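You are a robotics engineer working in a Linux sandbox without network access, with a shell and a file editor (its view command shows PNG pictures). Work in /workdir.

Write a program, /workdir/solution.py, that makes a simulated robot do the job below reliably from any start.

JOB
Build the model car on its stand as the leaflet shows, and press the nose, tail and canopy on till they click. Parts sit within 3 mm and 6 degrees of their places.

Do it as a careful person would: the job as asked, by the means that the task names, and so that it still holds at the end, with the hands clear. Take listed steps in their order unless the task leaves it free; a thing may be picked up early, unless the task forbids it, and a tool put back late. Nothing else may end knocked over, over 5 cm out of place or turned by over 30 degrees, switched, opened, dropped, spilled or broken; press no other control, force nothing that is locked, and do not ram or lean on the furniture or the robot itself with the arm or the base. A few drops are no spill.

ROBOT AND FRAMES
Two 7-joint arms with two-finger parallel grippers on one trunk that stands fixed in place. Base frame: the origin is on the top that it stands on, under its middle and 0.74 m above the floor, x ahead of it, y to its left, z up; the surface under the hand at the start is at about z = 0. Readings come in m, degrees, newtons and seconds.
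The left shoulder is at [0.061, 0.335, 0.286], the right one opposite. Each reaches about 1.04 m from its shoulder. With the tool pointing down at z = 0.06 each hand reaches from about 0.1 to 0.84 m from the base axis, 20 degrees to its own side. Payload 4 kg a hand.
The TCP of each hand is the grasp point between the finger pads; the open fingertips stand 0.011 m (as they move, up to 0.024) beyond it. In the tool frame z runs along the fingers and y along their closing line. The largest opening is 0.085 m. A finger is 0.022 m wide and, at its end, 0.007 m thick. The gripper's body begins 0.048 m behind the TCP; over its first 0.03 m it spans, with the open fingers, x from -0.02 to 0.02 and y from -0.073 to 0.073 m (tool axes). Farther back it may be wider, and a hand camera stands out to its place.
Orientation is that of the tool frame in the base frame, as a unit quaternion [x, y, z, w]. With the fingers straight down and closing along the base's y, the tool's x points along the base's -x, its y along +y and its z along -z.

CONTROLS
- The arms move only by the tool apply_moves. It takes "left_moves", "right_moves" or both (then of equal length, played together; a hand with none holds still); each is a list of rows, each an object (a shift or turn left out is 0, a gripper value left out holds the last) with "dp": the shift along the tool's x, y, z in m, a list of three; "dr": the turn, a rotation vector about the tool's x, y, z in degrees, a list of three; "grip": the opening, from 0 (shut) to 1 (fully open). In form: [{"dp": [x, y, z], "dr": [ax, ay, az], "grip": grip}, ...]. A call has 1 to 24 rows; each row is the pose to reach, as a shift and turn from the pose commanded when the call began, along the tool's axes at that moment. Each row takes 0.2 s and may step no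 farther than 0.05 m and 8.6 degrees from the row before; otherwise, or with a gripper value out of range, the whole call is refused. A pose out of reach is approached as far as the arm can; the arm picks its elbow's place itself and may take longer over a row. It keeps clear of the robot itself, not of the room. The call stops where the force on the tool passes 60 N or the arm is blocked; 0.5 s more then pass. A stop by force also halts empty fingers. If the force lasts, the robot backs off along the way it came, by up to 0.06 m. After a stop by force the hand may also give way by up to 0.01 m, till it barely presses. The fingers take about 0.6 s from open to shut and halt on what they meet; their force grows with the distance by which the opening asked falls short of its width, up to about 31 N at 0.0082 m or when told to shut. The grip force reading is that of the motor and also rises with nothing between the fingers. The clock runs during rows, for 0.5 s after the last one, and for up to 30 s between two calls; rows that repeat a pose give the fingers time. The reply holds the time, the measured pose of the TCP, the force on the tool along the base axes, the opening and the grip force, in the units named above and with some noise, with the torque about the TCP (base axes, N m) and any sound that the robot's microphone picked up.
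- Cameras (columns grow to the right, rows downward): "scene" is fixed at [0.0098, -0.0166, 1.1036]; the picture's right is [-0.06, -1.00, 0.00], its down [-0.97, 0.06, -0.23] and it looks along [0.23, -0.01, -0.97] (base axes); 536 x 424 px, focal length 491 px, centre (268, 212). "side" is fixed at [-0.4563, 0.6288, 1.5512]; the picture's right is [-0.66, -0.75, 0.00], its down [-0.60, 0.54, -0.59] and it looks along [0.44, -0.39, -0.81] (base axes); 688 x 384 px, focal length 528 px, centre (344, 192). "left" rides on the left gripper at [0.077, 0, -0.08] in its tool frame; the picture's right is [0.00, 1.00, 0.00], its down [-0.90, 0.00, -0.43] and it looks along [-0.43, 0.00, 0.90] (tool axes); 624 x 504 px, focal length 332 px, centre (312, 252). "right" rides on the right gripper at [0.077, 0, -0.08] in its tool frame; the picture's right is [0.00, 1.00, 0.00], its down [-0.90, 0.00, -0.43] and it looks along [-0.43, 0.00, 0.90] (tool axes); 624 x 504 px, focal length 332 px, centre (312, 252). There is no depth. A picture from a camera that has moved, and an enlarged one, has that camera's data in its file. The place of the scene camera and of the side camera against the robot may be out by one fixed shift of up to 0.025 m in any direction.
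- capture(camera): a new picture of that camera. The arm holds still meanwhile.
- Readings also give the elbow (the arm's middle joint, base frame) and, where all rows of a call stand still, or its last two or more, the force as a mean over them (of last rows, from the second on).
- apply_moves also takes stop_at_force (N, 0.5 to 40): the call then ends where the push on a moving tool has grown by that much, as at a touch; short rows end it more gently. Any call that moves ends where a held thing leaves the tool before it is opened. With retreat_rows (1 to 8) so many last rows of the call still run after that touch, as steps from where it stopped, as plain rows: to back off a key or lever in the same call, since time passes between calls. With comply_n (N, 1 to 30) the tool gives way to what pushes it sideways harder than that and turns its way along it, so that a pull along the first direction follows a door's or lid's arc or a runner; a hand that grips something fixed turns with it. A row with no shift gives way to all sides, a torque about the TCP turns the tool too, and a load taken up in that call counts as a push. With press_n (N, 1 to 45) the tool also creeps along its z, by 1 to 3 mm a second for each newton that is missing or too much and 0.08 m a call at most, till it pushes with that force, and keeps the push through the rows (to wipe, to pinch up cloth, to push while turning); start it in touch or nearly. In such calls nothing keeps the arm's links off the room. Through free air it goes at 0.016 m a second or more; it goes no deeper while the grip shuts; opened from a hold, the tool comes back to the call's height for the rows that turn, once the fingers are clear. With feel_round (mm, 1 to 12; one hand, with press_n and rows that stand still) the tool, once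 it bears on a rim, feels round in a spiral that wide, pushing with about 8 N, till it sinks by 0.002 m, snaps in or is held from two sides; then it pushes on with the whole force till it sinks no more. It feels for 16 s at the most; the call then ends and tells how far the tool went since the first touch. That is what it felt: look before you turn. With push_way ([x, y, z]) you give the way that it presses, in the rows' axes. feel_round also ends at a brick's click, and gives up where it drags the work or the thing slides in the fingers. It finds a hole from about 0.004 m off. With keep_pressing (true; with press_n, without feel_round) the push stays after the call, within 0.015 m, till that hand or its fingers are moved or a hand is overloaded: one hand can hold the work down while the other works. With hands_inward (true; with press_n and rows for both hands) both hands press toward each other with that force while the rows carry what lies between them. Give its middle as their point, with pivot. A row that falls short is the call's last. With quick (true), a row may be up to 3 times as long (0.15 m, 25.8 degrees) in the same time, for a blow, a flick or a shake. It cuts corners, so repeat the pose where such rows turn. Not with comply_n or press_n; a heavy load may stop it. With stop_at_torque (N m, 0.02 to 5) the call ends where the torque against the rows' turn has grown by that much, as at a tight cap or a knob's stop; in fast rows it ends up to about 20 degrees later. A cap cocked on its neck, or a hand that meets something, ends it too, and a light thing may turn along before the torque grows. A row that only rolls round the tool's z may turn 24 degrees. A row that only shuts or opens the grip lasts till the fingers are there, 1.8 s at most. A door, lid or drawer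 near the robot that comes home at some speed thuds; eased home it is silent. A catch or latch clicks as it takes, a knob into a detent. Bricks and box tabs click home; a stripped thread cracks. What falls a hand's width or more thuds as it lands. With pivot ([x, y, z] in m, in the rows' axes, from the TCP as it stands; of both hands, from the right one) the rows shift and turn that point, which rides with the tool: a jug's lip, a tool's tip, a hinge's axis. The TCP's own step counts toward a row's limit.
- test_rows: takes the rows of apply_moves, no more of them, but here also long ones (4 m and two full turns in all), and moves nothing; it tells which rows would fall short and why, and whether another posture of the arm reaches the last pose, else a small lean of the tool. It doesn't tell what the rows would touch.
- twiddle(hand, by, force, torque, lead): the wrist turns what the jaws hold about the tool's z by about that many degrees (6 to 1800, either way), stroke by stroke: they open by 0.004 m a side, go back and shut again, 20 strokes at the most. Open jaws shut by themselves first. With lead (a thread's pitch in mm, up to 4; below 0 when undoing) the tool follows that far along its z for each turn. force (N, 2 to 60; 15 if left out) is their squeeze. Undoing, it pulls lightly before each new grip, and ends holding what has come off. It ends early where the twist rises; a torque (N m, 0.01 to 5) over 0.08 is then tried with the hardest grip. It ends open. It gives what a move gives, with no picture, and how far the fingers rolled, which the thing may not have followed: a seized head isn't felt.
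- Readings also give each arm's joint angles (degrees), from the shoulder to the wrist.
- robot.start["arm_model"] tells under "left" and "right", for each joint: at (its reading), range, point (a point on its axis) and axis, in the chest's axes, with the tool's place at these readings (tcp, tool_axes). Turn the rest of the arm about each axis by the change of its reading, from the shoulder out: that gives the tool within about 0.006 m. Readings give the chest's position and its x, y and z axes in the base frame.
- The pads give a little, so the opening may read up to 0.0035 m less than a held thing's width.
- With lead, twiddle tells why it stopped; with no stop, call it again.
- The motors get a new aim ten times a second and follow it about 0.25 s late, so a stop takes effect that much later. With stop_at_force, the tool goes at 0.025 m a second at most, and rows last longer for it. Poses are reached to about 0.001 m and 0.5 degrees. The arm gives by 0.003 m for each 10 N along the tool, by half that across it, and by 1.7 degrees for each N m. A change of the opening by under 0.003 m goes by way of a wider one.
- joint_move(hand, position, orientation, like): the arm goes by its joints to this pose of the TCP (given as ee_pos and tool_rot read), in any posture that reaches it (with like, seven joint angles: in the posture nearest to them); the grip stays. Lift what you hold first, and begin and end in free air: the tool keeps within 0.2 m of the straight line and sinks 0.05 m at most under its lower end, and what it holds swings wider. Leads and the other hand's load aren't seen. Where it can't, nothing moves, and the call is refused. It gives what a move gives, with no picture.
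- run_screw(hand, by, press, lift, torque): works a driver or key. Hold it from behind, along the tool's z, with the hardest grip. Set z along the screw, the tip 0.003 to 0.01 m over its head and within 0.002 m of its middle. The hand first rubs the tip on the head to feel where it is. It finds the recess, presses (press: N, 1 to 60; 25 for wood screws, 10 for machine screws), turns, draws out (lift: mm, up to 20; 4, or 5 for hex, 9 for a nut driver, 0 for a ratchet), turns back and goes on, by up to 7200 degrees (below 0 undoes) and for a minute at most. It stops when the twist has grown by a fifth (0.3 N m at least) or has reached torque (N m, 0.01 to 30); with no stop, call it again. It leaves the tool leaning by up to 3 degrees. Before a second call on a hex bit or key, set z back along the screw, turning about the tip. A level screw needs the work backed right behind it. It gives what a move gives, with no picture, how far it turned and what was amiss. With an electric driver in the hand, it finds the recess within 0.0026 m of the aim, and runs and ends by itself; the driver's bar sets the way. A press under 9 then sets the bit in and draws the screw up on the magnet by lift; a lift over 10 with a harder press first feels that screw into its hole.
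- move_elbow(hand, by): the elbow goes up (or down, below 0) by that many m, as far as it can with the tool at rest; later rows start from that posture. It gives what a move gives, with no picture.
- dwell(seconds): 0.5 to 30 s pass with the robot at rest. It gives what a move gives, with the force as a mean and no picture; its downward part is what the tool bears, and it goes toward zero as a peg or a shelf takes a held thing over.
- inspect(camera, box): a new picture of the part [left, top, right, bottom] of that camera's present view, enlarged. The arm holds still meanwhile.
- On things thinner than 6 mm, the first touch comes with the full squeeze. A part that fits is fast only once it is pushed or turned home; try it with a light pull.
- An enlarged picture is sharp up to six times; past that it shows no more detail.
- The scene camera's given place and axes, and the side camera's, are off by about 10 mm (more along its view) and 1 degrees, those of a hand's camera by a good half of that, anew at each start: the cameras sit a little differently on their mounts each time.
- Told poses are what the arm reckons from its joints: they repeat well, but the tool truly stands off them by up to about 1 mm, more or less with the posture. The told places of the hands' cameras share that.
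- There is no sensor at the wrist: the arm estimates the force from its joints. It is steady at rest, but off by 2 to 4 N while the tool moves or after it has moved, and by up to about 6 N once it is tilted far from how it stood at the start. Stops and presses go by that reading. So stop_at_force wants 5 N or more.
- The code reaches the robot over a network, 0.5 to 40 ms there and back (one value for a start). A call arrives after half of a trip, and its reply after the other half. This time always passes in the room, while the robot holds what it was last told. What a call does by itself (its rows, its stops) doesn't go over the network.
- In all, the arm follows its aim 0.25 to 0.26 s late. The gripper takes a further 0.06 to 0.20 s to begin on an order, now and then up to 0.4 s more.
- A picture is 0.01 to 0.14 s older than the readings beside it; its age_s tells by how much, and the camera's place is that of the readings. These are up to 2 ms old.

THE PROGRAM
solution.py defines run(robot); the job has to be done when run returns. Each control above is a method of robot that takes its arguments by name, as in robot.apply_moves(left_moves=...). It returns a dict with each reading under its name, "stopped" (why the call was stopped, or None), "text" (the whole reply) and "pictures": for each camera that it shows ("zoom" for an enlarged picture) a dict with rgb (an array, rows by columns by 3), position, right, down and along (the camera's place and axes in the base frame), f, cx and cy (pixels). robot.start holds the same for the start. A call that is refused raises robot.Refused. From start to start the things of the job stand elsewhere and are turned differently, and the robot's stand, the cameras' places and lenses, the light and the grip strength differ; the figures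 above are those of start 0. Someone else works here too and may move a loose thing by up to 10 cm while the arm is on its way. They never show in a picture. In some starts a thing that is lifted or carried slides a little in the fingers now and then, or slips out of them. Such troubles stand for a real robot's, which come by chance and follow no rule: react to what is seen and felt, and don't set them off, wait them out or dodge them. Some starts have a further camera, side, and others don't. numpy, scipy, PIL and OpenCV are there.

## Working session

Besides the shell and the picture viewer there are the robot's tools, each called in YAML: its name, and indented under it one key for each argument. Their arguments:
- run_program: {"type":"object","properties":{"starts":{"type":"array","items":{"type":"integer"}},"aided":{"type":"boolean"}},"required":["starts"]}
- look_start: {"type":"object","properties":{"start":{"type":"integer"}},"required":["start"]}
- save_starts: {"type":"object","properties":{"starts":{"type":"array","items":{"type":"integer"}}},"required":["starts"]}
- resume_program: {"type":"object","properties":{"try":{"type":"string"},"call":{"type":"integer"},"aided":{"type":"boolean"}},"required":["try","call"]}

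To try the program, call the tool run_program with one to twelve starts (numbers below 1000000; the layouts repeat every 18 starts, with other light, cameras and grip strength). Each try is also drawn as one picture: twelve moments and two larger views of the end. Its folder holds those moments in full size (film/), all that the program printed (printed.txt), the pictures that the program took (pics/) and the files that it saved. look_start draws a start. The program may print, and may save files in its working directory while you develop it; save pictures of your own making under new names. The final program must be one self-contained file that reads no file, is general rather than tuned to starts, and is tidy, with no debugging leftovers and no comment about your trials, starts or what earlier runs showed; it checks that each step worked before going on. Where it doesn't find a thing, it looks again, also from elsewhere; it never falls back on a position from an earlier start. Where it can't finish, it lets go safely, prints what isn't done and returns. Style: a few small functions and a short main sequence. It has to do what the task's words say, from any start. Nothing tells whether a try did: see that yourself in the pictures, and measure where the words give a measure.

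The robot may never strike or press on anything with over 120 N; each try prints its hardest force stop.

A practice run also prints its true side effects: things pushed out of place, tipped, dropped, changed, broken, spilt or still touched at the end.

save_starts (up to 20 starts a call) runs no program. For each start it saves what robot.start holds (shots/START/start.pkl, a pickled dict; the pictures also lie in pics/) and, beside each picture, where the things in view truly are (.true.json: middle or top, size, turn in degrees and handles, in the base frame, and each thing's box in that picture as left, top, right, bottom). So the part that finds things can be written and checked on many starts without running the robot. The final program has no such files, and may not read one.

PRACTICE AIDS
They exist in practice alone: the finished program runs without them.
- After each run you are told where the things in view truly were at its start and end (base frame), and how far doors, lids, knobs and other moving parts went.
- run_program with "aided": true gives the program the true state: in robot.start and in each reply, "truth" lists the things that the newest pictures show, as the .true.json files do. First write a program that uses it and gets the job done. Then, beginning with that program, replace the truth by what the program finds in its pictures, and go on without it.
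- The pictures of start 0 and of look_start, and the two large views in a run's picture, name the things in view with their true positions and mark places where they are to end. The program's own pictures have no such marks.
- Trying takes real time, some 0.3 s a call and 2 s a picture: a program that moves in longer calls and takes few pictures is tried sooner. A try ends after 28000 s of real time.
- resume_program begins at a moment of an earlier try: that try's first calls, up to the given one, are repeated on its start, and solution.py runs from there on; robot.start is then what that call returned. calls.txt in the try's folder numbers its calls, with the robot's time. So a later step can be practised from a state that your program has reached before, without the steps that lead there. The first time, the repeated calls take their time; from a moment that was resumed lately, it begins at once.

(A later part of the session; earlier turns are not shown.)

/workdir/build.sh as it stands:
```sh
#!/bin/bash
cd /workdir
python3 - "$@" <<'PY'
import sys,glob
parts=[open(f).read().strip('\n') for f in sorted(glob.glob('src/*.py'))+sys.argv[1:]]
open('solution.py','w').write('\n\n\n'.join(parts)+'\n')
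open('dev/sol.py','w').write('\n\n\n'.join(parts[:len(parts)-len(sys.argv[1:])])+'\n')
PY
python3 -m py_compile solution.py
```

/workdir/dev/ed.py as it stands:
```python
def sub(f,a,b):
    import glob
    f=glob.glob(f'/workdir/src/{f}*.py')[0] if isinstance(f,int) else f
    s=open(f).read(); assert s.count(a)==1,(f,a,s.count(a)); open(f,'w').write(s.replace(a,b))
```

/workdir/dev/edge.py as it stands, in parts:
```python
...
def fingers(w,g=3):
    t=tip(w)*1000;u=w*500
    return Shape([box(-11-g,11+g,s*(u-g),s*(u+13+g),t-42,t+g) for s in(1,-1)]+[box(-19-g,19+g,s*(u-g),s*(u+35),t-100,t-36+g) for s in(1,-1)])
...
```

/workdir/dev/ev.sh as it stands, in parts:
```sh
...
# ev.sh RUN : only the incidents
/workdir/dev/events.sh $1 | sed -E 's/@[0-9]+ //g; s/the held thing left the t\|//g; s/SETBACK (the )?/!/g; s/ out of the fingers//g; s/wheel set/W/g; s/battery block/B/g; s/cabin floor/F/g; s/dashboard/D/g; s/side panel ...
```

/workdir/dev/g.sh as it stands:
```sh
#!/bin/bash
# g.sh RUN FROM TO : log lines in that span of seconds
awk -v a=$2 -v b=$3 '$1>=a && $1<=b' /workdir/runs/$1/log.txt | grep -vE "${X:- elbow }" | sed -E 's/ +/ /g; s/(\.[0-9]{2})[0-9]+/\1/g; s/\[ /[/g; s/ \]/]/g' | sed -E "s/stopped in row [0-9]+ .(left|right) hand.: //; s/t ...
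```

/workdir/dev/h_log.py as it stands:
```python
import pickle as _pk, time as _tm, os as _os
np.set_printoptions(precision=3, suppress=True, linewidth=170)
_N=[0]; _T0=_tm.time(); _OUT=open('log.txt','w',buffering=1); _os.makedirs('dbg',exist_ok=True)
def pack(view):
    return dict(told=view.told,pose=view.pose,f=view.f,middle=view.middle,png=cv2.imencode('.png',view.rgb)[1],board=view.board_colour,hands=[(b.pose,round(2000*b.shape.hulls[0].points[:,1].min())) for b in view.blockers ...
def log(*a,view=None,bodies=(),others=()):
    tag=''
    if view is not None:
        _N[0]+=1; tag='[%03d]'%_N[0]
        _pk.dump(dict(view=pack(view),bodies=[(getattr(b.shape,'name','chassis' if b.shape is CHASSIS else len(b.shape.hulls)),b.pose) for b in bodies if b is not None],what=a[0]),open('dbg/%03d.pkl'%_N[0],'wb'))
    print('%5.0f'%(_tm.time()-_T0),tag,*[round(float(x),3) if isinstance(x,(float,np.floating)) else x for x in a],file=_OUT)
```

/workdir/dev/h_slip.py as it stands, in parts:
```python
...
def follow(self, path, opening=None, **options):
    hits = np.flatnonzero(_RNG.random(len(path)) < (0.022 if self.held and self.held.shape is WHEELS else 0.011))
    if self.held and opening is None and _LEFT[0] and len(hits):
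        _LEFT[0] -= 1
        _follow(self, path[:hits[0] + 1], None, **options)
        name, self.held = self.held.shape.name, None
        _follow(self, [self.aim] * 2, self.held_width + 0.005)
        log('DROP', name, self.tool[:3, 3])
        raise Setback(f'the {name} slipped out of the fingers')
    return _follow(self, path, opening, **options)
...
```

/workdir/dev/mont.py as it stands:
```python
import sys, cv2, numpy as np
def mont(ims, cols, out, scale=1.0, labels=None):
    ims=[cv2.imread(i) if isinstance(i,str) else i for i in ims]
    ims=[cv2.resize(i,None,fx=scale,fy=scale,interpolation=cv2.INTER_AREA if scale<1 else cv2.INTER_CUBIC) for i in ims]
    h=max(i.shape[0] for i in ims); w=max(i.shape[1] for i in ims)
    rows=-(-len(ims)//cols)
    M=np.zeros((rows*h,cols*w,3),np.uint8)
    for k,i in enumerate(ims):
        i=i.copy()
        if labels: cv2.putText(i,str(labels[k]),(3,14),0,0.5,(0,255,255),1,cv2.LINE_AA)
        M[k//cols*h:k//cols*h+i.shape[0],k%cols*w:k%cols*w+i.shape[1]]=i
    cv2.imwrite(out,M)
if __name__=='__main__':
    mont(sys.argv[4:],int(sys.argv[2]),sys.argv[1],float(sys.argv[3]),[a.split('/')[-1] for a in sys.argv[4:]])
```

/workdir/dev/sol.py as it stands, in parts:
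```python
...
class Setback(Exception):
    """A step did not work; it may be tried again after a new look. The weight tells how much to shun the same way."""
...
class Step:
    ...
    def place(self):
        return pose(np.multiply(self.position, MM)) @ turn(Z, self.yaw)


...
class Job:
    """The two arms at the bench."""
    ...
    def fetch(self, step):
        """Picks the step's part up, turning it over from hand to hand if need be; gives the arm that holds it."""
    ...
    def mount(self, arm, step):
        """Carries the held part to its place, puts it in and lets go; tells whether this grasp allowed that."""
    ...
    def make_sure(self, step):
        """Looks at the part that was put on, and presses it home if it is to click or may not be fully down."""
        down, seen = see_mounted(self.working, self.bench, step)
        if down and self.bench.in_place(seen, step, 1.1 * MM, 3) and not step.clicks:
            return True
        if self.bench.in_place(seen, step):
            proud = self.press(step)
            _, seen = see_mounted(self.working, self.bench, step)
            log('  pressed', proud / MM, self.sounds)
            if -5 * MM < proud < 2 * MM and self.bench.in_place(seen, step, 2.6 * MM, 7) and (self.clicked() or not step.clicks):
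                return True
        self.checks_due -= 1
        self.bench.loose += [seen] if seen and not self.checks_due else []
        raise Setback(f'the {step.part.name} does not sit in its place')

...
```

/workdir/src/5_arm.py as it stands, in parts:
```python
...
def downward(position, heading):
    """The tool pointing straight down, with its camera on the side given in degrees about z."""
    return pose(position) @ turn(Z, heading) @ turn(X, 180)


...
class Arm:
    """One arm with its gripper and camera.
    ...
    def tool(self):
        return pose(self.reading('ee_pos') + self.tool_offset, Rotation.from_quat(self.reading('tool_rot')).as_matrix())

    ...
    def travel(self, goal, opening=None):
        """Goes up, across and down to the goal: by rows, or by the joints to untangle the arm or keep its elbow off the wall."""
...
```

run_program:
  starts: [9,3,2,15,12,1]
  aided: true

```text
start 9: the program ran to its end; ended at 1938 s after 875 calls; force stops 0; side effects: none; picture: runs/033_start9/film.png
truly, at the start (base frame, m): wheel set middle [0.48, 0.376, 0.024], turned -13.0 degrees; model seat middle [0.398, -0.087, 0.027], turned 34.0 degrees; side panel middle [0.264, 0.304, 0.03], turned 85.0 degrees; wheel set middle [0.144, 0.228, 0.018], turned -120.0 degrees; model seat middle [0.159, 0.149, 0.015], turned 58.0 degrees; side panel middle [0.466, -0.022, 0.03], turned 88.0 degrees; battery block middle [0.328, 0.377, 0.011], turned 93.0 degrees; cabin floor middle [0.181, 0.348, 0.017], turned -24.0 degrees; dashboard middle [0.181, 0.071, 0.018], turned 110.0 degrees; rear wing middle [0.146, -0.248, 0.009], turned 152.0 degrees; car nose middle [0.422, -0.343, 0.03], turned 73.0 degrees; car tail middle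 [0.409, -0.235, 0.033], turned -168.0 degrees; canopy middle [0.339, -0.47, 0.023], turned 156.0 degrees; car leaflet middle [0.622, -0.056, 0.133], turned -92.0 degrees; green t-shirt middle [0.626, 0.329, 0.046], its own corners (two of the hem, then the upper outer ends) [[0.725, 0.287, 0.002], [0.693, 0.305, 0.002], [0.723, 0.369, 0.031], [0.722, 0.355, 0.004]], the middle of its top edge [0.568, 0.351, 0.079], 13% lying open; chassis stand middle [0.305, -0.045, 0.04], turned -90.0 degrees
truly, at the end (base frame, m): wheel set middle [0.305, -0.117, 0.046], turned 90.0 degrees; model seat middle [0.316, -0.031, 0.073], turned -94.0 degrees; side panel middle [0.267, -0.045, 0.058], turned -90.0 degrees; wheel set middle [0.305, 0.027, 0.046], turned -90.0 degrees; model seat middle [0.293, -0.031, 0.073], turned -90.0 degrees; side panel middle [0.343, -0.045, 0.058], turned 90.0 degrees; battery block middle [0.305, -0.045, 0.045], turned -90.0 degrees; cabin floor middle [0.305, -0.045, 0.058], turned -90.0 degrees; dashboard middle [0.305, -0.074, 0.068], turned -90.0 degrees; rear wing middle [0.305, 0.049, 0.084], turned -90.0 degrees; car nose middle [0.305, -0.124, 0.058], turned -90.0 degrees; car tail middle [0.305, 0.034, 0.061], turned -90.0 degrees; canopy middle [0.305, -0.045, 0.083], turned -90.0 degrees; green t-shirt middle [0.626, 0.329, 0.046], its own corners (two of the hem, then the upper outer ends) [[0.725, 0.287, 0.002], [0.693, 0.305, 0.002], [0.723, 0.369, 0.031], [0.722, 0.355, 0.004]], the middle of its top edge [0.568, 0.351, 0.079], 13% lying open; orange t-shirt middle [0.615, -0.402, 0.044], its own corners (two of the hem, then the upper outer ends) [[0.521, -0.41, 0.003], [0.626, -0.383, 0.002], [0.534, -0.531, 0.012], [0.546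, -0.342, 0.001]], the middle of its top edge [0.725, -0.434, 0.004], 12% lying open
Setback: the wheel set slipped out of the fingers.
Setback: the wheel set slipped out of the fingers.
Setback: the wheel set slipped out of the fingers.
Setback: the wheel set cannot be gripped where it lies.
Setback: the seat slipped out of the fingers.
Setback: the seat slipped out of the fingers.
Setback: the dashboard slipped out of the fingers.
Setback: the dashboard is no longer there.
Setback: the dashboard cannot be gripped where it lies.
Setback: no dashboard is to be seen.
Setback: the side panel slipped out of the fingers.
Setback: the side panel lies otherwise.
Setback: the side panel slipped out of the fingers.
Setback: the side panel lies otherwise.
Setback: the side panel lies otherwise.
Setback: the side panel lies otherwise.
Setback: the side panel slipped out of the fingers.
Setback: the side panel slipped out of the fingers.
Setback: the side panel lies otherwise.
Setback: the side panel slipped out of the fingers.
Setback: the side panel lies otherwise.
Setback: the tail slipped out of the fingers.
Setback: the canopy slipped out of the fingers.
Setback: the rear wing slipped out of the fingers.
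Setback: the rear wing slipped out of the fingers.
The car is built.

start 3: the program ran to its end; ended at 1444 s after 683 calls; force stops 0; side effects: none; picture: runs/033_start3/film.png
truly, at the start (base frame, m): wheel set middle [0.152, 0.374, 0.018], turned 165.0 degrees; model seat middle [0.139, 0.275, 0.015], turned 1.0 degrees; side panel middle [0.154, -0.052, 0.018], turned -53.0 degrees; wheel set middle [0.344, 0.341, 0.03], turned -167.0 degrees; model seat middle [0.147, 0.034, 0.015], turned -76.0 degrees; side panel middle [0.466, 0.121, 0.03], turned -94.0 degrees; battery block middle [0.359, 0.175, 0.017], turned -180.0 degrees; cabin floor middle [0.259, 0.353, 0.02], turned 103.0 degrees; dashboard middle [0.134, 0.198, 0.01], turned -164.0 degrees; rear wing middle [0.453, -0.327, 0.021], turned -80.0 degrees; car nose middle [0.368, -0.42, 0.026], turned 138.0 degrees; car tail middle [0.346, -0.212, 0.033], turned 167.0 degrees; canopy middle [0.21, -0.279, 0.027], turned -24.0 degrees; car leaflet middle [0.619, -0.019, 0.133], turned -91.0 degrees; coupe board middle [0.345, 0.005, 0.008], turned -90.0 degrees; chassis stand middle [0.305, 0.005, 0.04], turned -90.0 degrees
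truly, at the end (base frame, m): wheel set middle [0.306, 0.079, 0.046], turned 90.0 degrees; model seat middle [0.294, 0.02, 0.073], turned -90.0 degrees; side panel middle [0.267, 0.007, 0.058], turned -90.0 degrees; wheel set middle [0.305, -0.065, 0.046], turned -90.0 degrees; model seat middle [0.317, 0.02, 0.073], turned -90.0 degrees; side panel middle [0.344, 0.007, 0.058], turned 90.0 degrees; battery block middle [0.305, 0.007, 0.045], turned 90.0 degrees; cabin floor middle [0.305, 0.007, 0.058], turned -90.0 degrees; dashboard middle [0.306, -0.023, 0.068], turned -90.0 degrees; rear wing middle [0.306, 0.101, 0.084], turned -90.0 degrees; car nose middle [0.305, -0.072, 0.058], turned -90.0 degrees; car tail middle [0.306, 0.086, 0.061], turned -90.0 degrees; canopy middle [0.305, 0.007, 0.083], turned -90.0 degrees; green t-shirt middle [0.626, 0.379, 0.046], its own corners (two of the hem, then the upper outer ends) [[0.725, 0.336, 0.002], [0.693, 0.355, 0.002], [0.723, 0.419, 0.031], [0.722, 0.405, 0.004]], the middle of its top edge [0.568, 0.4, 0.079], 13% lying open; orange t-shirt middle [0.615, -0.352, 0.044], its own corners (two of the hem, then the upper outer ends) [[0.521, -0.36, 0.003], [0.625, -0.333, 0.002], [0.534, -0.481, 0.012], [0.546, -0.293, 0.001]], the middle of its top edge [0.725, -0.384, 0.004], 12% lying open
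Setback: the wheel set slipped out of the fingers.
Setback: the wheel set slipped out of the fingers.
Setback: the wheel set cannot be gripped where it lies.
Setback: the wheel set slipped out of the fingers.
Setback: the wheel set slipped out of the fingers.
Setback: the wheel set cannot be gripped where it lies.
Setback: the seat slipped out of the fingers.
Setback: the seat slipped out of the fingers.
Setback: the seat cannot be gripped where it lies.
Setback: the side panel slipped out of the fingers.
Setback: the side panel was not caught.
Setback: the side panel lies otherwise.
Setback: the nose slipped out of the fingers.
Setback: the nose cannot be gripped where it lies.
Setback: the tail slipped out of the fingers.
Setback: the tail slipped out of the fingers.
Setback: the tail slipped out of the fingers.
The car is built.

start 2: the program ran to its end; ended at 943 s after 510 calls; force stops 0; side effects: none; picture: runs/033_start2/film.png
truly, at the start (base frame, m): wheel set middle [0.428, 0.521, 0.024], turned -165.0 degrees; model seat middle [0.478, 0.384, 0.027], turned 168.0 degrees; side panel middle [0.472, 0.156, 0.03], turned 76.0 degrees; wheel set middle [0.301, 0.402, 0.03], turned 6.0 degrees; model seat middle [0.166, 0.288, 0.014], turned 13.0 degrees; side panel middle [0.167, 0.001, 0.018], turned 106.0 degrees; battery block middle [0.327, 0.549, 0.005], turned 128.0 degrees; cabin floor middle [0.153, 0.404, 0.008], turned 103.0 degrees; dashboard middle [0.164, 0.183, 0.01], turned -93.0 degrees; rear wing middle [0.332, -0.21, 0.021], turned -160.0 degrees; car nose middle [0.227, -0.123, 0.03], turned 178.0 degrees; car tail middle [0.454, -0.151, 0.033], turned 39.0 degrees; canopy middle [0.208, -0.236, 0.027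], turned 162.0 degrees; car leaflet middle [0.627, 0.113, 0.133], turned -89.0 degrees; chassis stand middle [0.305, 0.105, 0.04], turned -90.0 degrees; coupe board middle [0.345, 0.105, 0.008], turned -90.0 degrees
truly, at the end (base frame, m): wheel set middle [0.305, 0.033, 0.046], turned 90.0 degrees; model seat middle [0.317, 0.118, 0.073], turned -90.0 degrees; side panel middle [0.343, 0.105, 0.058], turned 90.0 degrees; wheel set middle [0.305, 0.177, 0.046], turned -90.0 degrees; model seat middle [0.294, 0.118, 0.073], turned -89.0 degrees; side panel middle [0.267, 0.105, 0.058], turned -90.0 degrees; battery block middle [0.305, 0.105, 0.045], turned 90.0 degrees; cabin floor middle [0.305, 0.105, 0.058], turned -90.0 degrees; dashboard middle [0.306, 0.075, 0.068], turned -89.0 degrees; rear wing middle [0.305, 0.198, 0.084], turned -90.0 degrees; car nose middle [0.305, 0.026, 0.058], turned -90.0 degrees; car tail middle [0.305, 0.184, 0.061], turned -90.0 degrees; canopy middle [0.305, 0.105, 0.083], turned -90.0 degrees; green t-shirt middle [0.627, 0.479, 0.046], its own corners (two of the hem, then the upper outer ends) [[0.725, 0.436, 0.002], [0.693, 0.455, 0.002], [0.724, 0.519, 0.031], [0.723, 0.505, 0.004]], the middle of its top edge [0.568, 0.5, 0.079], 13% lying open; orange t-shirt middle [0.615, -0.252, 0.044], its own corners (two of the hem, then the upper outer ends) [[0.521, -0.26, 0.003], [0.625, -0.233, 0.002], [0.534, -0.381, 0.012], [0.546, -0.193, 0.001]], the middle of its top edge [0.725, -0.284, 0.004], 12% lying open
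Setback: the wheel set slipped out of the fingers.
Setback: the battery block slipped out of the fingers.
Setback: the cabin floor slipped out of the fingers.
Setback: the seat slipped out of the fingers.
Setback: the rear wing slipped out of the fingers.
Setback: the rear wing slipped out of the fingers.
The car is built.

start 15: the program ran to its end; ended at 1342 s after 617 calls; force stops 0; side effects: none; picture: runs/033_start15/film.png
truly, at the start (base frame, m): wheel set middle [0.398, 0.422, 0.024], turned -168.0 degrees; model seat middle [0.208, -0.143, 0.027], turned -140.0 degrees; side panel middle [0.449, 0.191, 0.03], turned 110.0 degrees; wheel set middle [0.135, 0.253, 0.018], turned 94.0 degrees; model seat middle [0.388, 0.167, 0.027], turned -90.0 degrees; side panel middle [0.476, -0.029, 0.03], turned -117.0 degrees; battery block middle [0.198, 0.188, 0.017], turned 88.0 degrees; cabin floor middle [0.32, 0.325, 0.02], turned -90.0 degrees; dashboard middle [0.252, 0.375, 0.022], turned 15.0 degrees; rear wing middle [0.491, -0.389, 0.016], turned 180.0 degrees; car nose middle [0.162, -0.034, 0.024], turned -129.0 degrees; car tail middle [0.457, -0.263, 0.033], turned 48.0 degrees; canopy middle [0.263, -0.253, 0.027], turned 88.0 degrees; car leaflet middle [0.627, 0.019, 0.133], turned -90.0 degrees; chassis stand middle [0.305, 0.005, 0.04], turned -90.0 degrees; coupe board middle [0.345, 0.005, 0.008], turned -90.0 degrees
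truly, at the end (base frame, m): wheel set middle [0.305, -0.067, 0.046], turned -90.0 degrees; model seat middle [0.316, 0.019, 0.073], turned -90.0 degrees; side panel middle [0.267, 0.005, 0.058], turned -90.0 degrees; wheel set middle [0.306, 0.077, 0.046], turned 90.0 degrees; model seat middle [0.293, 0.019, 0.073], turned -90.0 degrees; side panel middle [0.343, 0.006, 0.058], turned 90.0 degrees; battery block middle [0.305, 0.006, 0.045], turned 90.0 degrees; cabin floor middle [0.305, 0.005, 0.058], turned -90.0 degrees; dashboard middle [0.305, -0.024, 0.068], turned -89.0 degrees; rear wing middle [0.305, 0.099, 0.084], turned 90.0 degrees; car nose middle [0.305, -0.074, 0.058], turned -90.0 degrees; car tail middle [0.305, 0.084, 0.061], turned -90.0 degrees; canopy middle [0.305, 0.005, 0.083], turned -90.0 degrees; orange t-shirt middle [0.615, -0.352, 0.044], its own corners (two of the hem, then the upper outer ends) [[0.521, -0.36, 0.003], [0.626, -0.333, 0.002], [0.534, -0.481, 0.012], [0.546, -0.292, 0.001]], the middle of its top edge [0.725, -0.384, 0.004], 12% lying open; green t-shirt middle [0.626, 0.379, 0.046], its own corners (two of the hem, then the upper outer ends) [[0.725, 0.337, 0.002], [0.693, 0.355, 0.002], [0.723, 0.419, 0.031], [0.722, 0.405, 0.004]], the middle of its top edge [0.568, 0.401, 0.079], 13% lying open
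Setback: the wheel set slipped out of the fingers.
Setback: the wheel set slipped out of the fingers.
Setback: the wheel set cannot be gripped where it lies.
Setback: the wheel set slipped out of the fingers.
Setback: the wheel set cannot be gripped where it lies.
Setback: the cabin floor slipped out of the fingers.
Setback: the dashboard slipped out of the fingers.
Setback: the dashboard is no longer there.
Setback: no dashboard is to be seen.
Setback: the side panel slipped out of the fingers.
Setback: the side panel slipped out of the fingers.
Setback: the side panel slipped out of the fingers.
Setback: the rear wing slipped out of the fingers.
Setback: the rear wing slipped out of the fingers.
The car is built.

start 12: the program ran to its end; ended at 1452 s after 708 calls; force stops 1, the hardest at 60 N; side effects: none; picture: runs/033_start12/film.png
truly, at the start (base frame, m): wheel set middle [0.438, 0.449, 0.018], turned -93.0 degrees; model seat middle [0.447, 0.134, 0.027], turned 168.0 degrees; side panel middle [0.161, 0.187, 0.008], turned -80.0 degrees; wheel set middle [0.449, 0.045, 0.03], turned -59.0 degrees; model seat middle [0.447, 0.191, 0.027], turned -125.0 degrees; side panel middle [0.424, -0.388, 0.03], turned -118.0 degrees; battery block middle [0.267, 0.205, 0.017], turned -94.0 degrees; cabin floor middle [0.27, 0.391, 0.02], turned 113.0 degrees; dashboard middle [0.18, 0.391, 0.018], turned -110.0 degrees; rear wing middle [0.436, -0.289, 0.021], turned -73.0 degrees; car nose middle [0.142, -0.006, 0.018], turned -1.0 degrees; car tail middle [0.214, -0.194, 0.033], turned 163.0 degrees; canopy middle [0.414, -0.177, 0.027], turned -16.0 degrees; car leaflet middle [0.621, -0.014, 0.133], turned -90.0 degrees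; coupe board middle [0.345, 0.005, 0.008], turned -90.0 degrees; chassis stand middle [0.305, 0.005, 0.04], turned -90.0 degrees
truly, at the end (base frame, m): wheel set middle [0.298, -0.067, 0.046], turned -90.0 degrees; model seat middle [0.284, 0.018, 0.073], turned -90.0 degrees; side panel middle [0.258, 0.005, 0.058], turned -90.0 degrees; wheel set middle [0.295, 0.077, 0.046], turned 90.0 degrees; model seat middle [0.307, 0.018, 0.073], turned -90.0 degrees; side panel middle [0.334, 0.005, 0.058], turned 90.0 degrees; battery block middle [0.296, 0.005, 0.045], turned -90.0 degrees; cabin floor middle [0.296, 0.005, 0.058], turned -90.0 degrees; dashboard middle [0.296, -0.025, 0.068], turned -90.0 degrees; rear wing middle [0.296, 0.099, 0.084], turned 90.0 degrees; car nose middle [0.296, -0.074, 0.058], turned -90.0 degrees; car tail middle [0.296, 0.084, 0.061], turned -90.0 degrees; canopy middle [0.296, 0.005, 0.083], turned -90.0 degrees; green t-shirt middle [0.626, 0.379, 0.046], its own corners (two of the hem, then the upper outer ends) [[0.725, 0.337, 0.002], [0.693, 0.355, 0.002], [0.723, 0.419, 0.031], [0.722, 0.405, 0.004]], the middle of its top edge [0.568, 0.401, 0.079], 13% lying open; orange t-shirt middle [0.615, -0.352, 0.044], its own corners (two of the hem, then the upper outer ends) [[0.521, -0.36, 0.003], [0.626, -0.333, 0.002], [0.534, -0.481, 0.012], [0.546, -0.292, 0.001]], the middle of its top edge [0.725, -0.384, 0.004], 12% lying open
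Setback: the wheel set slipped out of the fingers.
Setback: the battery block slipped out of the fingers.
Setback: the battery block was not caught.
Setback: the battery block was not caught.
Setback: the cabin floor slipped out of the fingers.
Setback: the cabin floor slipped out of the fingers.
Setback: the dashboard slipped out of the fingers.
Setback: the dashboard is no longer there.
Setback: the dashboard is no longer there.
Setback: no dashboard is to be seen.
Setback: the side panel slipped out of the fingers.
Setback: the side panel slipped out of the fingers.
Setback: the rear wing slipped out of the fingers.
The car is built.

start 1: the program ran to its end; ended at 1053 s after 553 calls; force stops 0; side effects: none; picture: runs/033_start1/film.png
truly, at the start (base frame, m): wheel set middle [0.425, 0.311, 0.029], turned -90.0 degrees; model seat middle [0.414, 0.232, 0.027], turned -123.0 degrees; side panel middle [0.362, -0.195, 0.03], turned 0.0 degrees; wheel set middle [0.288, 0.47, 0.018], turned 62.0 degrees; model seat middle [0.377, 0.387, 0.015], turned 167.0 degrees; side panel middle [0.436, -0.025, 0.03], turned 163.0 degrees; battery block middle [0.451, 0.373, 0.012], turned 57.0 degrees; cabin floor middle [0.431, 0.122, 0.02], turned -170.0 degrees; dashboard middle [0.327, 0.202, 0.022], turned 14.0 degrees; rear wing middle [0.41, -0.348, 0.021], turned -170.0 degrees; car nose middle [0.176, -0.135, 0.026], turned 19.0 degrees; car tail middle [0.182, -0.281, 0.029], turned 178.0 degrees; canopy middle [0.214, -0.419, 0.025], turned 84.0 degrees; chassis stand middle [0.305, -0.045, 0.04], turned -90.0 degrees; coupe board middle [0.345, -0.045, 0.008], turned -90.0 degrees; car leaflet middle [0.634, -0.008, 0.133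], turned -90.0 degrees
truly, at the end (base frame, m): wheel set middle [0.305, 0.026, 0.046], turned -90.0 degrees; model seat middle [0.316, -0.033, 0.073], turned -90.0 degrees; side panel middle [0.267, -0.046, 0.058], turned -90.0 degrees; wheel set middle [0.305, -0.118, 0.046], turned 90.0 degrees; model seat middle [0.294, -0.033, 0.073], turned -90.0 degrees; side panel middle [0.343, -0.046, 0.058], turned 90.0 degrees; battery block middle [0.305, -0.046, 0.045], turned -90.0 degrees; cabin floor middle [0.305, -0.046, 0.058], turned -90.0 degrees; dashboard middle [0.305, -0.076, 0.068], turned -90.0 degrees; rear wing middle [0.305, 0.048, 0.084], turned -90.0 degrees; car nose middle [0.305, -0.125, 0.058], turned -90.0 degrees; car tail middle [0.305, 0.033, 0.061], turned -90.0 degrees; canopy middle [0.305, -0.046, 0.083], turned -90.0 degrees; green t-shirt middle [0.627, 0.329, 0.046], its own corners (two of the hem, then the upper outer ends) [[0.725, 0.286, 0.002], [0.693, 0.305, 0.002], [0.724, 0.369, 0.031], [0.723, 0.355, 0.004]], the middle of its top edge [0.568, 0.35, 0.079], 13% lying open; orange t-shirt middle [0.615, -0.402, 0.044], its own corners (two of the hem, then the upper outer ends) [[0.521, -0.41, 0.003], [0.625, -0.383, 0.002], [0.534, -0.531, 0.012], [0.546, -0.343, 0.001]], the middle of its top edge [0.725, -0.434, 0.004], 12% lying open
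Setback: the wheel set slipped out of the fingers.
Setback: the wheel set slipped out of the fingers.
Setback: the wheel set cannot be gripped where it lies.
Setback: the wheel set slipped out of the fingers.
Setback: the wheel set cannot be gripped where it lies.
Setback: the seat slipped out of the fingers.
Setback: the side panel slipped out of the fingers.
Setback: the side panel cannot be gripped where it lies.
Setback: the side panel slipped out of the fingers.
Setback: the canopy slipped out of the fingers.
Setback: the canopy slipped out of the fingers.
The car is built.
```

```bash
cd /workdir; grep -n "limit" runs/033_start12/log.txt | cut -c1-250; n=$(grep -n "limit" runs/033_start12/log.txt | head -1 | cut -d: -f1); sed -n "$((n-22)),$((n+14))p" runs/033_start12/log.txt | grep -v elbow | sed -E 's/ +/ /g' | cut -c1-170; grep -c raised runs/033_*/log.txt; grep -h " wide " runs/033_*/log.txt | awk '{print $4,$5}' | sort -n | head -3
```

```text
122:  327    stopped left stopped in row 2 (left hand): the force on the tool passed its limit at 60 N (the readings are from after the stop); the commanded pose is now the mea [0.3 1.4 0.7] [0.309 0.005 0.074]
 279 [057] car 0.602 0.861 [-0.299 -0.118 -0.053] [-0. -0. -0.065]
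 280 DROP battery block [0.305 0.006 0.079]
 280 SETBACK the battery block slipped out of the fingers
 283 [058] survey [0.305 0.006 0. ] None
 284 [059] survey [0.305 0.006 0. ] battery block
 296 [060] found battery block 0.575 [0.305 0.005 0.054] [ 0.128 -0.094 0.987]
 297 PLAN battery block left 2.126 0.036 [ 0.001 0. -1. ] 0 256.5
 303 [061] before pick 0.68 [-0.546 2.637 -4.673] [ 4.927 9.398 -0.581]
 305 gripped 0.0 0.036 13.6 [1.3 2.1 3. ] [-0.592 -0.268 1.717]
 307 SETBACK the battery block was not caught
 309 [062] survey [0.306 0.005 0. ] None
 310 [063] survey [0.306 0.005 0. ] battery block
 317 [064] found battery block 0.582 [0.305 0.006 0.049] [-0.047 -0.146 0.988]
 318 PLAN battery block left 4.933 0.036 [ 0.001 0. -1. ] 0 286.3
 324 [065] before pick 0.705 [ 0.15 -1.568 -2.5 ] [ 6.423 -3.288 0.803]
 327 stopped left stopped in row 2 (left hand): the force on the tool passed its limit at 60 N (the readings are from after the stop); the commanded pose is now the mea [
 327 gripped 0.0 0.036 19.2 [0.3 1.4 0.7] [0.175 2.25 3.103]
 328 SETBACK the battery block was not caught
 331 [066] survey [0.311 0.005 0. ] None
 332 [067] survey [0.311 0.005 0. ] battery block
 344 [068] found battery block 0.584 [0.297 0.006 0.049] [0.032 0.11 0.993]
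 344 PLAN battery block right 2.126 0.036 [ 0.001 0. -1. ] 0 251.2
 350 [069] before pick 0.77 [ 0.049 -1.264 -2.779] [-6.217 2.008 0.41 ]
 353 gripped 0.036 0.036 22.5 [ 0.3 -0.2 1. ] [-0.2 -0.373 0.485]
 354 [070] held 0.896 [-0.52 0.294 1.243] [ 0.201 -0.645 0.023]
runs/033_start1/log.txt:0
runs/033_start12/log.txt:5
runs/033_start15/log.txt:2
runs/033_start2/log.txt:0
runs/033_start3/log.txt:7
runs/033_start9/log.txt:2
0.039 -0.596
0.315 -0.506
0.315 -0.506
```

```bash
cd /workdir; TH=2 python3 dev/show.py 033_start12 3 0.7 61 65 69 60 64 68
```

```text
(no output)
```

View /workdir/v/a.png

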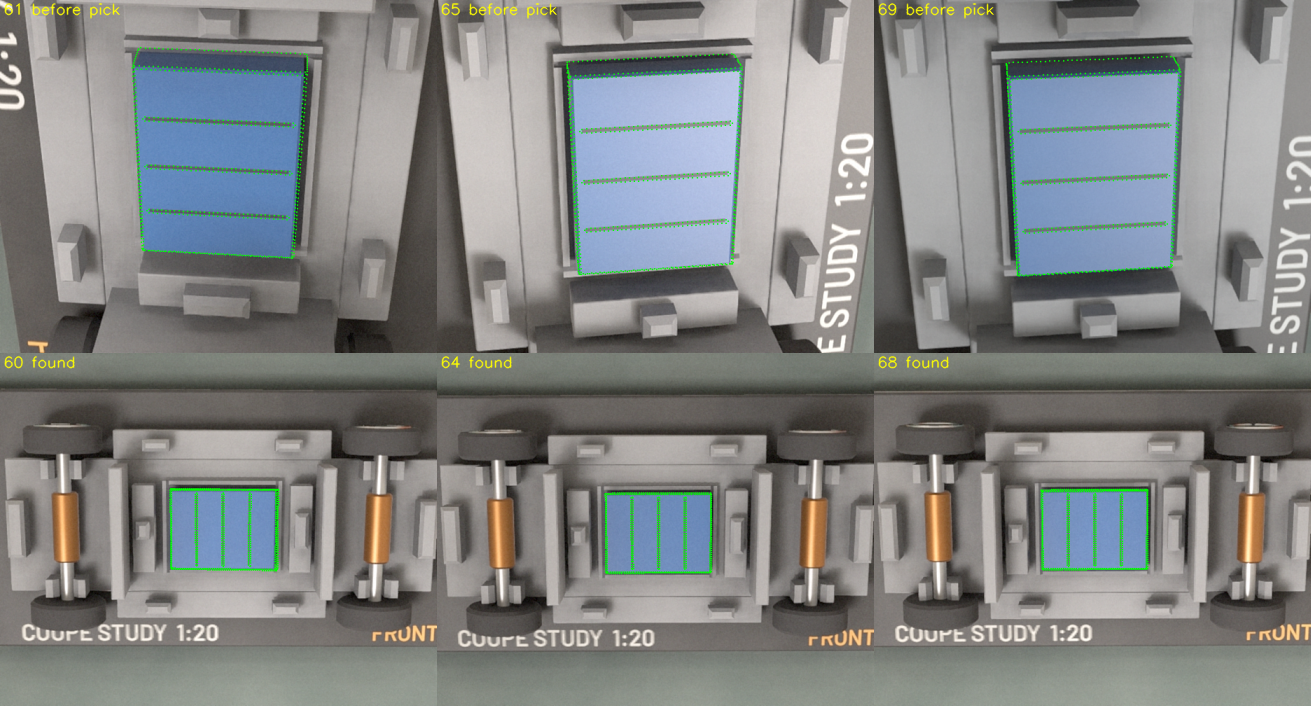

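```bash
cd /workdir; PYTHONPATH=dev python3 - <<'E'
from ed import sub
sub(1,'''    weight = 3
''','''    weight = 3


class Slip(Setback):
    """A part has fallen out of the fingers."""
''')
sub(5,"raise Setback(f'the {name} slipped out of the fingers')","raise Slip(f'the {name} slipped out of the fingers')")
sub(8,"""        if self.checks_due:
            self.working.travel(downward((self.bench.car @ step.place)[:3, 3] + 0.11 * Z, 0))
        return (self.checks_due or self.mount(self.fetch(step), step)) and self.make_sure(step)
""","""        place = (self.bench.car @ step.place)[:3, 3]
        if self.checks_due:
            self.working.travel(downward(place + 0.11 * Z, 0))
            return self.make_sure(step)
        try:
            return self.mount(self.fetch(step), step) and self.make_sure(step)
        except Slip:
            self.checks_due = int(norm(self.working.tool[:2, 3] - place[:2]) < 0.04)
            raise
""")
E
sed -i "s/raise Setback(f'the {name} slipped/raise Slip(f'the {name} slipped/" dev/h_slip.py
cat > dev/h_slip2.py <<'E'
_START = int(_os.getcwd().rsplit('start', 1)[1]); _RNG = np.random.default_rng(_START + 1000 * int(_os.getcwd().rsplit('/', 1)[1][:3])); _LEFT = [0]; _IN=[0]
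_carry = Job.carry_out
def carry(self, step):
    _LEFT[0] = 1
    _carry(self, step)
Job.carry_out = carry
_insert = Job.insert
def insert(self,*a):
    _IN[0]=1
    try: return _insert(self,*a)
    finally: _IN[0]=0
Job.insert=insert
_follow = Arm.follow
def follow(self, path, opening=None, **options):
    hits = np.flatnonzero(_RNG.random(len(path)) < 0.07)
    if self.held and opening is None and _LEFT[0] and _IN[0] and len(hits):
        _LEFT[0] -= 1
        _follow(self, path[:hits[0] + 1], None, **options)
        name, self.held = self.held.shape.name, None
        _follow(self, [self.aim] * 2, self.held_width + 0.005)
        log('DROP', name, self.tool[:3, 3])
        raise Slip(f'the {name} slipped out of the fingers')
    return _follow(self, path, opening, **options)
Arm.follow = follow
_print=print
def print(*a,**k):
    if not str(a[0]).startswith('Setback'): _print(*a,**k)
E
./build.sh dev/h_log.py dev/h_slip2.py
```

```text
(no output)
```

run_program:
  starts: [1,7,16,6]
  aided: true

```text
start 1: the program ran to its end; ended at 1197 s after 616 calls; force stops 0; side effects: none; picture: runs/034_start1/film.png
truly, at the start (base frame, m): wheel set middle [0.425, 0.311, 0.029], turned -90.0 degrees; model seat middle [0.414, 0.232, 0.027], turned -123.0 degrees; side panel middle [0.362, -0.195, 0.03], turned 0.0 degrees; wheel set middle [0.288, 0.47, 0.018], turned 62.0 degrees; model seat middle [0.377, 0.387, 0.015], turned 167.0 degrees; side panel middle [0.436, -0.025, 0.03], turned 163.0 degrees; battery block middle [0.451, 0.373, 0.012], turned 57.0 degrees; cabin floor middle [0.431, 0.122, 0.02], turned -170.0 degrees; dashboard middle [0.327, 0.202, 0.022], turned 14.0 degrees; rear wing middle [0.41, -0.348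, 0.021], turned -170.0 degrees; car nose middle [0.176, -0.135, 0.026], turned 19.0 degrees; car tail middle [0.182, -0.281, 0.029], turned 178.0 degrees; canopy middle [0.214, -0.419, 0.025], turned 84.0 degrees; chassis stand middle [0.305, -0.045, 0.04], turned -90.0 degrees; coupe board middle [0.345, -0.045, 0.008], turned -90.0 degrees; car leaflet middle [0.634, -0.008, 0.133], turned -90.0 degrees
truly, at the end (base frame, m): wheel set middle [0.305, -0.117, 0.046], turned 90.0 degrees; model seat middle [0.294, -0.031, 0.073], turned -90.0 degrees; side panel middle [0.343, -0.045, 0.058], turned 90.0 degrees; wheel set middle [0.305, 0.028, 0.046], turned 90.0 degrees; model seat middle [0.317, -0.031, 0.073], turned -90.0 degrees; side panel middle [0.267, -0.044, 0.058], turned -90.0 degrees; battery block middle [0.305, -0.045, 0.045], turned -90.0 degrees; cabin floor middle [0.305, -0.044, 0.058], turned -90.0 degrees; dashboard middle [0.305, -0.074, 0.068], turned -90.0 degrees; rear wing middle [0.305, 0.049, 0.084], turned -90.0 degrees; car nose middle [0.305, -0.124, 0.058], turned -90.0 degrees; car tail middle [0.305, 0.034, 0.061], turned -90.0 degrees; canopy middle [0.305, -0.045, 0.083], turned -90.0 degrees; green t-shirt middle [0.627, 0.329, 0.046], its own corners (two of the hem, then the upper outer ends) [[0.725, 0.286, 0.002], [0.693, 0.305, 0.002], [0.724, 0.369, 0.031], [0.723, 0.355, 0.004]], the middle of its top edge [0.568, 0.35, 0.079], 13% lying open; orange t-shirt middle [0.615, -0.402, 0.044], its own corners (two of the hem, then the upper outer ends) [[0.521, -0.41, 0.003], [0.625, -0.383, 0.002], [0.534, -0.531, 0.012], [0.546, -0.343, 0.001]], the middle of its top edge [0.725, -0.434, 0.004], 12% lying open
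The car is built.

start 7: the program ran to its end; ended at 812 s after 423 calls; force stops 0; side effects: none; picture: runs/034_start7/film.png
truly, at the start (base frame, m): wheel set middle [0.48, 0.398, 0.024], turned -12.0 degrees; model seat middle [0.359, 0.219, 0.027], turned 111.0 degrees; side panel middle [0.474, 0.075, 0.03], turned -115.0 degrees; wheel set middle [0.331, 0.305, 0.03], turned -96.0 degrees; model seat middle [0.409, 0.339, 0.027], turned 153.0 degrees; side panel middle [0.434, 0.249, 0.03], turned -109.0 degrees; battery block middle [0.177, 0.061, 0.012], turned -49.0 degrees; cabin floor middle [0.293, 0.438, 0.015], turned 136.0 degrees; dashboard middle [0.134, 0.231, 0.01], turned 172.0 degrees; rear wing middle [0.359, -0.322, 0.021], turned 58.0 degrees; car nose middle [0.375, -0.231, 0.03], turned -104.0 degrees; car tail middle [0.181, -0.09, 0.029], turned -169.0 degrees; canopy middle [0.177, -0.295, 0.024], turned 24.0 degrees; car leaflet middle [0.634, 0.018, 0.133], turned -90.0 degrees; chassis stand middle [0.305, 0.005, 0.04], turned -90.0 degrees; coupe board middle [0.345, 0.005, 0.008], turned -90.0 degrees
truly, at the end (base frame, m): wheel set middle [0.306, -0.067, 0.046], turned -90.0 degrees; model seat middle [0.293, 0.019, 0.073], turned -90.0 degrees; side panel middle [0.267, 0.005, 0.058], turned -90.0 degrees; wheel set middle [0.305, 0.078, 0.046], turned -90.0 degrees; model seat middle [0.316, 0.019, 0.073], turned -90.0 degrees; side panel middle [0.343, 0.005, 0.058], turned 90.0 degrees; battery block middle [0.305, 0.005, 0.045], turned 90.0 degrees; cabin floor middle [0.305, 0.005, 0.058], turned -90.0 degrees; dashboard middle [0.305, -0.024, 0.068], turned -90.0 degrees; rear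 wing middle [0.305, 0.099, 0.084], turned -90.0 degrees; car nose middle [0.305, -0.074, 0.058], turned -90.0 degrees; car tail middle [0.305, 0.084, 0.061], turned -90.0 degrees; canopy middle [0.305, 0.005, 0.083], turned -90.0 degrees; green t-shirt middle [0.626, 0.379, 0.046], its own corners (two of the hem, then the upper outer ends) [[0.725, 0.337, 0.002], [0.693, 0.355, 0.002], [0.723, 0.419, 0.031], [0.722, 0.405, 0.004]], the middle of its top edge [0.568, 0.401, 0.079], 13% lying open; orange t-shirt middle [0.615, -0.352, 0.044], its own corners (two of the hem, then the upper outer ends) [[0.521, -0.36, 0.003], [0.626, -0.333, 0.002], [0.534, -0.481, 0.012], [0.546, -0.292, 0.001]], the middle of its top edge [0.725, -0.384, 0.004], 12% lying open
The car is built.

start 16: the program ran to its end; ended at 733 s after 264 calls; force stops 0; side effects: none; picture: runs/034_start16/film.png
truly, at the start (base frame, m): wheel set middle [0.453, 0.294, 0.029], turned 36.0 degrees; model seat middle [0.419, -0.068, 0.027], turned 81.0 degrees; side panel middle [0.475, 0.077, 0.03], turned -81.0 degrees; wheel set middle [0.333, 0.278, 0.03], turned 16.0 degrees; model seat middle [0.169, 0.334, 0.015], turned 28.0 degrees; side panel middle [0.404, -0.176, 0.03], turned 168.0 degrees; battery block middle [0.482, 0.195, 0.017], turned 117.0 degrees; cabin floor middle [0.31, 0.396, 0.02], turned 119.0 degrees; dashboard middle [0.155, 0.237, 0.01], turned 73.0 degrees; rear wing middle [0.464, -0.407, 0.016], turned 131.0 degrees; car nose middle [0.24, -0.188, 0.03], turned 32.0 degrees; car tail middle [0.462, -0.308, 0.033], turned -79.0 degrees; canopy middle [0.223, -0.315, 0.027], turned -13.0 degrees; orange t-shirt middle [0.615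, -0.352, 0.044], its own corners (two of the hem, then the upper outer ends) [[0.521, -0.36, 0.003], [0.626, -0.333, 0.002], [0.534, -0.481, 0.012], [0.546, -0.292, 0.001]], the middle of its top edge [0.725, -0.384, 0.004], 12% lying open; green t-shirt middle [0.626, 0.379, 0.046], its own corners (two of the hem, then the upper outer ends) [[0.725, 0.337, 0.002], [0.693, 0.355, 0.002], [0.723, 0.419, 0.031], [0.722, 0.405, 0.004]], the middle of its top edge [0.568, 0.401, 0.079], 13% lying open; car leaflet middle [0.628, 0.015, 0.133], turned -89.0 degrees
truly, at the end (base frame, m): wheel set middle [0.305, -0.061, 0.054], turned 105.0 degrees; model seat middle [0.419, -0.068, 0.027], turned 81.0 degrees; side panel middle [0.475, 0.077, 0.03], turned -81.0 degrees; wheel set middle [0.333, 0.278, 0.03], turned 16.0 degrees; model seat middle [0.169, 0.334, 0.015], turned 28.0 degrees; side panel middle [0.404, -0.176, 0.03], turned 168.0 degrees; battery block middle [0.482, 0.195, 0.017], turned 117.0 degrees; cabin floor middle [0.31, 0.396, 0.02], turned 119.0 degrees; dashboard middle [0.155, 0.237, 0.01], turned 73.0 degrees; rear wing middle [0.464, -0.407, 0.016], turned 131.0 degrees; car nose middle [0.24, -0.188, 0.03], turned 32.0 degrees; car tail middle [0.462, -0.308, 0.033], turned -79.0 degrees; canopy middle [0.223, -0.315, 0.027], turned -13.0 degrees; green t-shirt middle [0.626, 0.379, 0.046], its own corners (two of the hem, then the upper outer ends) [[0.725, 0.337, 0.002], [0.693, 0.355, 0.002], [0.723, 0.419, 0.031], [0.722, 0.405, 0.004]], the middle of its top edge [0.568, 0.401, 0.079], 13% lying open; orange t-shirt middle [0.615, -0.352, 0.044], its own corners (two of the hem, then the upper outer ends) [[0.521, -0.36, 0.003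], [0.626, -0.333, 0.002], [0.534, -0.481, 0.012], [0.546, -0.292, 0.001]], the middle of its top edge [0.725, -0.384, 0.004], 12% lying open
Stopped: the wheel set cannot be gripped where it lies. Not mounted: wheel set, wheel set, battery block, cabin floor, seat, seat, dashboard, side panel, side panel, nose, tail, canopy, rear wing.

start 6: the program ran to its end; ended at 1432 s after 649 calls; force stops 0; side effects: none; picture: runs/034_start6/film.png
truly, at the start (base frame, m): wheel set middle [0.393, 0.418, 0.024], turned 61.0 degrees; model seat middle [0.393, -0.028, 0.027], turned 81.0 degrees; side panel middle [0.439, 0.139, 0.03], turned 159.0 degrees; wheel set middle [0.179, 0.218, 0.024], turned 55.0 degrees; model seat middle [0.208, -0.123, 0.027], turned 30.0 degrees; side panel middle [0.493, -0.051, 0.03], turned -80.0 degrees; battery block middle [0.313, 0.426, 0.011], turned 90.0 degrees; cabin floor middle [0.146, 0.06, 0.014], turned -140.0 degrees; dashboard middle [0.437, 0.192, 0.022], turned -94.0 degrees; rear wing middle [0.467, -0.201, 0.021], turned -106.0 degrees; car nose middle [0.144, -0.217, 0.018], turned -87.0 degrees; car tail middle [0.319, -0.213, 0.033], turned -42.0 degrees; canopy middle [0.396, -0.43, 0.021], turned -8.0 degrees; green t-shirt middle [0.626, 0.379, 0.046], its own corners (two of the hem, then the upper outer ends) [[0.725, 0.337, 0.002], [0.693, 0.355, 0.002], [0.723, 0.419, 0.031], [0.722, 0.405, 0.004]], the middle of its top edge [0.568, 0.401, 0.079], 13% lying open; car leaflet middle [0.62, 0.005, 0.133], turned -90.0 degrees; chassis stand middle [0.305, 0.005, 0.04], turned -90.0 degrees
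truly, at the end (base frame, m): wheel set middle [0.305, -0.06, 0.046], turned -90.0 degrees; model seat middle [0.316, 0.026, 0.073], turned -90.0 degrees; side panel middle [0.266, 0.013, 0.058], turned -90.0 degrees; wheel set middle [0.304, 0.085, 0.046], turned -91.0 degrees; model seat middle [0.293, 0.026, 0.073], turned -90.0 degrees; side panel middle [0.342, 0.013, 0.058], turned 90.0 degrees; battery block middle [0.304, 0.012, 0.045], turned -90.0 degrees; cabin floor middle [0.304, 0.012, 0.058], turned -91.0 degrees; dashboard middle [0.304, -0.017, 0.068], turned -91.0 degrees; rear wing middle [0.305, 0.106, 0.084], turned 90.0 degrees; car nose middle [0.304, -0.066, 0.058], turned -90.0 degrees; car tail middle [0.304, 0.092, 0.061], turned -90.0 degrees; canopy middle [0.304, 0.013, 0.083], turned -90.0 degrees; green t-shirt middle [0.626, 0.379, 0.046], its own corners (two of the hem, then the upper outer ends) [[0.725, 0.337, 0.002], [0.693, 0.355, 0.002], [0.723, 0.419, 0.031], [0.722, 0.405, 0.004]], the middle of its top edge [0.568, 0.401, 0.079], 13% lying open; orange t-shirt middle [0.615, -0.352, 0.044], its own corners (two of the hem, then the upper outer ends) [[0.521, -0.36, 0.003], [0.626, -0.333, 0.002], [0.534, -0.481, 0.012], [0.546, -0.292, 0.001]], the middle of its top edge [0.725, -0.384, 0.004], 12% lying open
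The car is built.
```

```bash
cd /workdir; for s in 1 7 6; do echo "== $s"; grep -E "DROP|SETBACK|DRAG" runs/034_start$s/log.txt | grep -v "slipped" | sed -E 's/^ *[0-9]+ +//; s/\[.*//; s/SETBACK (the )?/!/; s/does not sit in its place/nosit/; s/cannot be gripped where it lies/nogrip/' | tr '\n' '|' | cut -c1-900; echo; done; X="elbow|survey|wide" dev/g.sh 034_start16 0 9999 | grep -A16 DROP | head -20; TH=2 python3 dev/show.py 034_start16 2 0.8 $(grep -E "mounted|found wheel" runs/034_start16/log.txt | sed -n 3,4p | sed -E 's/.*\[([0-9]{3})\].*/\1/')
```

```text
== 1
DROP wheel set |DROP battery block |DROP cabin floor |DROP seat |!seat nosit|DROP seat |!seat nosit|DRAG right seat |!seat nogrip|DROP side panel |!side panel nosit|DROP side panel |!nose is no longer there|DROP nose |!nose nosit|DROP canopy |DROP rear wing |

== 7
DROP wheel set |DROP wheel set |DROP battery block |DROP cabin floor |DROP seat |DROP dashboard |DROP side panel |!side panel nosit|DROP nose |DROP tail |DROP canopy |DROP rear wing |

== 6
DROP wheel set |DROP wheel set |DROP battery block |!battery block nosit|!battery block was not caught|!battery block was not caught|DROP cabin floor |DROP seat |DROP seat |!seat nosit|DROP dashboard |DROP side panel |!side panel nosit|!side panel lies otherwise|DROP side panel |DROP nose |!nose nosit|!nose was not caught|!nose is no longer there|!nose is no longer there|!tail lies otherwise|DROP canopy |DROP rear wing |

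 180 DROP wheel set [0.30 -0.06 0.11]
 180 SETBACK the wheel set slipped out of the fingers
 183 [038] car 0.79 0.86 [0.21 -0.16 -0.00] [-0. -0. 0.00]
 184 [039] mounted wheel set 0.23 [-4.08 -0.86 0.00] [-0.00 -0. 2.85] 0.24 [-3.40 -0.11 1.73]
 184 SETBACK the wheel set does not sit in its place
 202 [042] found wheel set 0.67 [0.30 -0.06 0.05] [0.00 0.04 0.99]
 204 SETBACK the wheel set cannot be gripped where it lies
 220 [045] found wheel set 0.67 [0.30 -0.06 0.05] [-0.00 0.04 0.99]
 227 [047] found wheel set 0.72 [0.33 0.27 0.02] [-0. -0. 1.]
 230 SETBACK the wheel set cannot be gripped where it lies
 234 [049] found wheel set 0.76 [0.33 0.27 0.02] [0. -0. 1.]
 239 [053] found seat 0.19 [0.53 -0.37 0.01] [0.98 -0. 0.16]
 242 swing [-35.57 10.15 0. 106.38 -0. 63.45 35.57] [-75.9 -23.3 -95.3 88.7 -19.1 77.7 -20.1]
 254 swing [27.65 -18.21 0. 112.36 5.73 75.26 -28.59] [9.5 11.8 52.3 108.8 -10.3 64.1 46.4]
 258 [060] found seat 0.24 [0.53 -0.36 0.00] [-0. -1. -0.]
 260 [061] found seat 0.28 [0.53 -0.37 0.01] [0.98 -0. 0.16]
 261 [062] found seat 0.30 [0.53 -0.45 0.01] [-0. 0. 1.]
```

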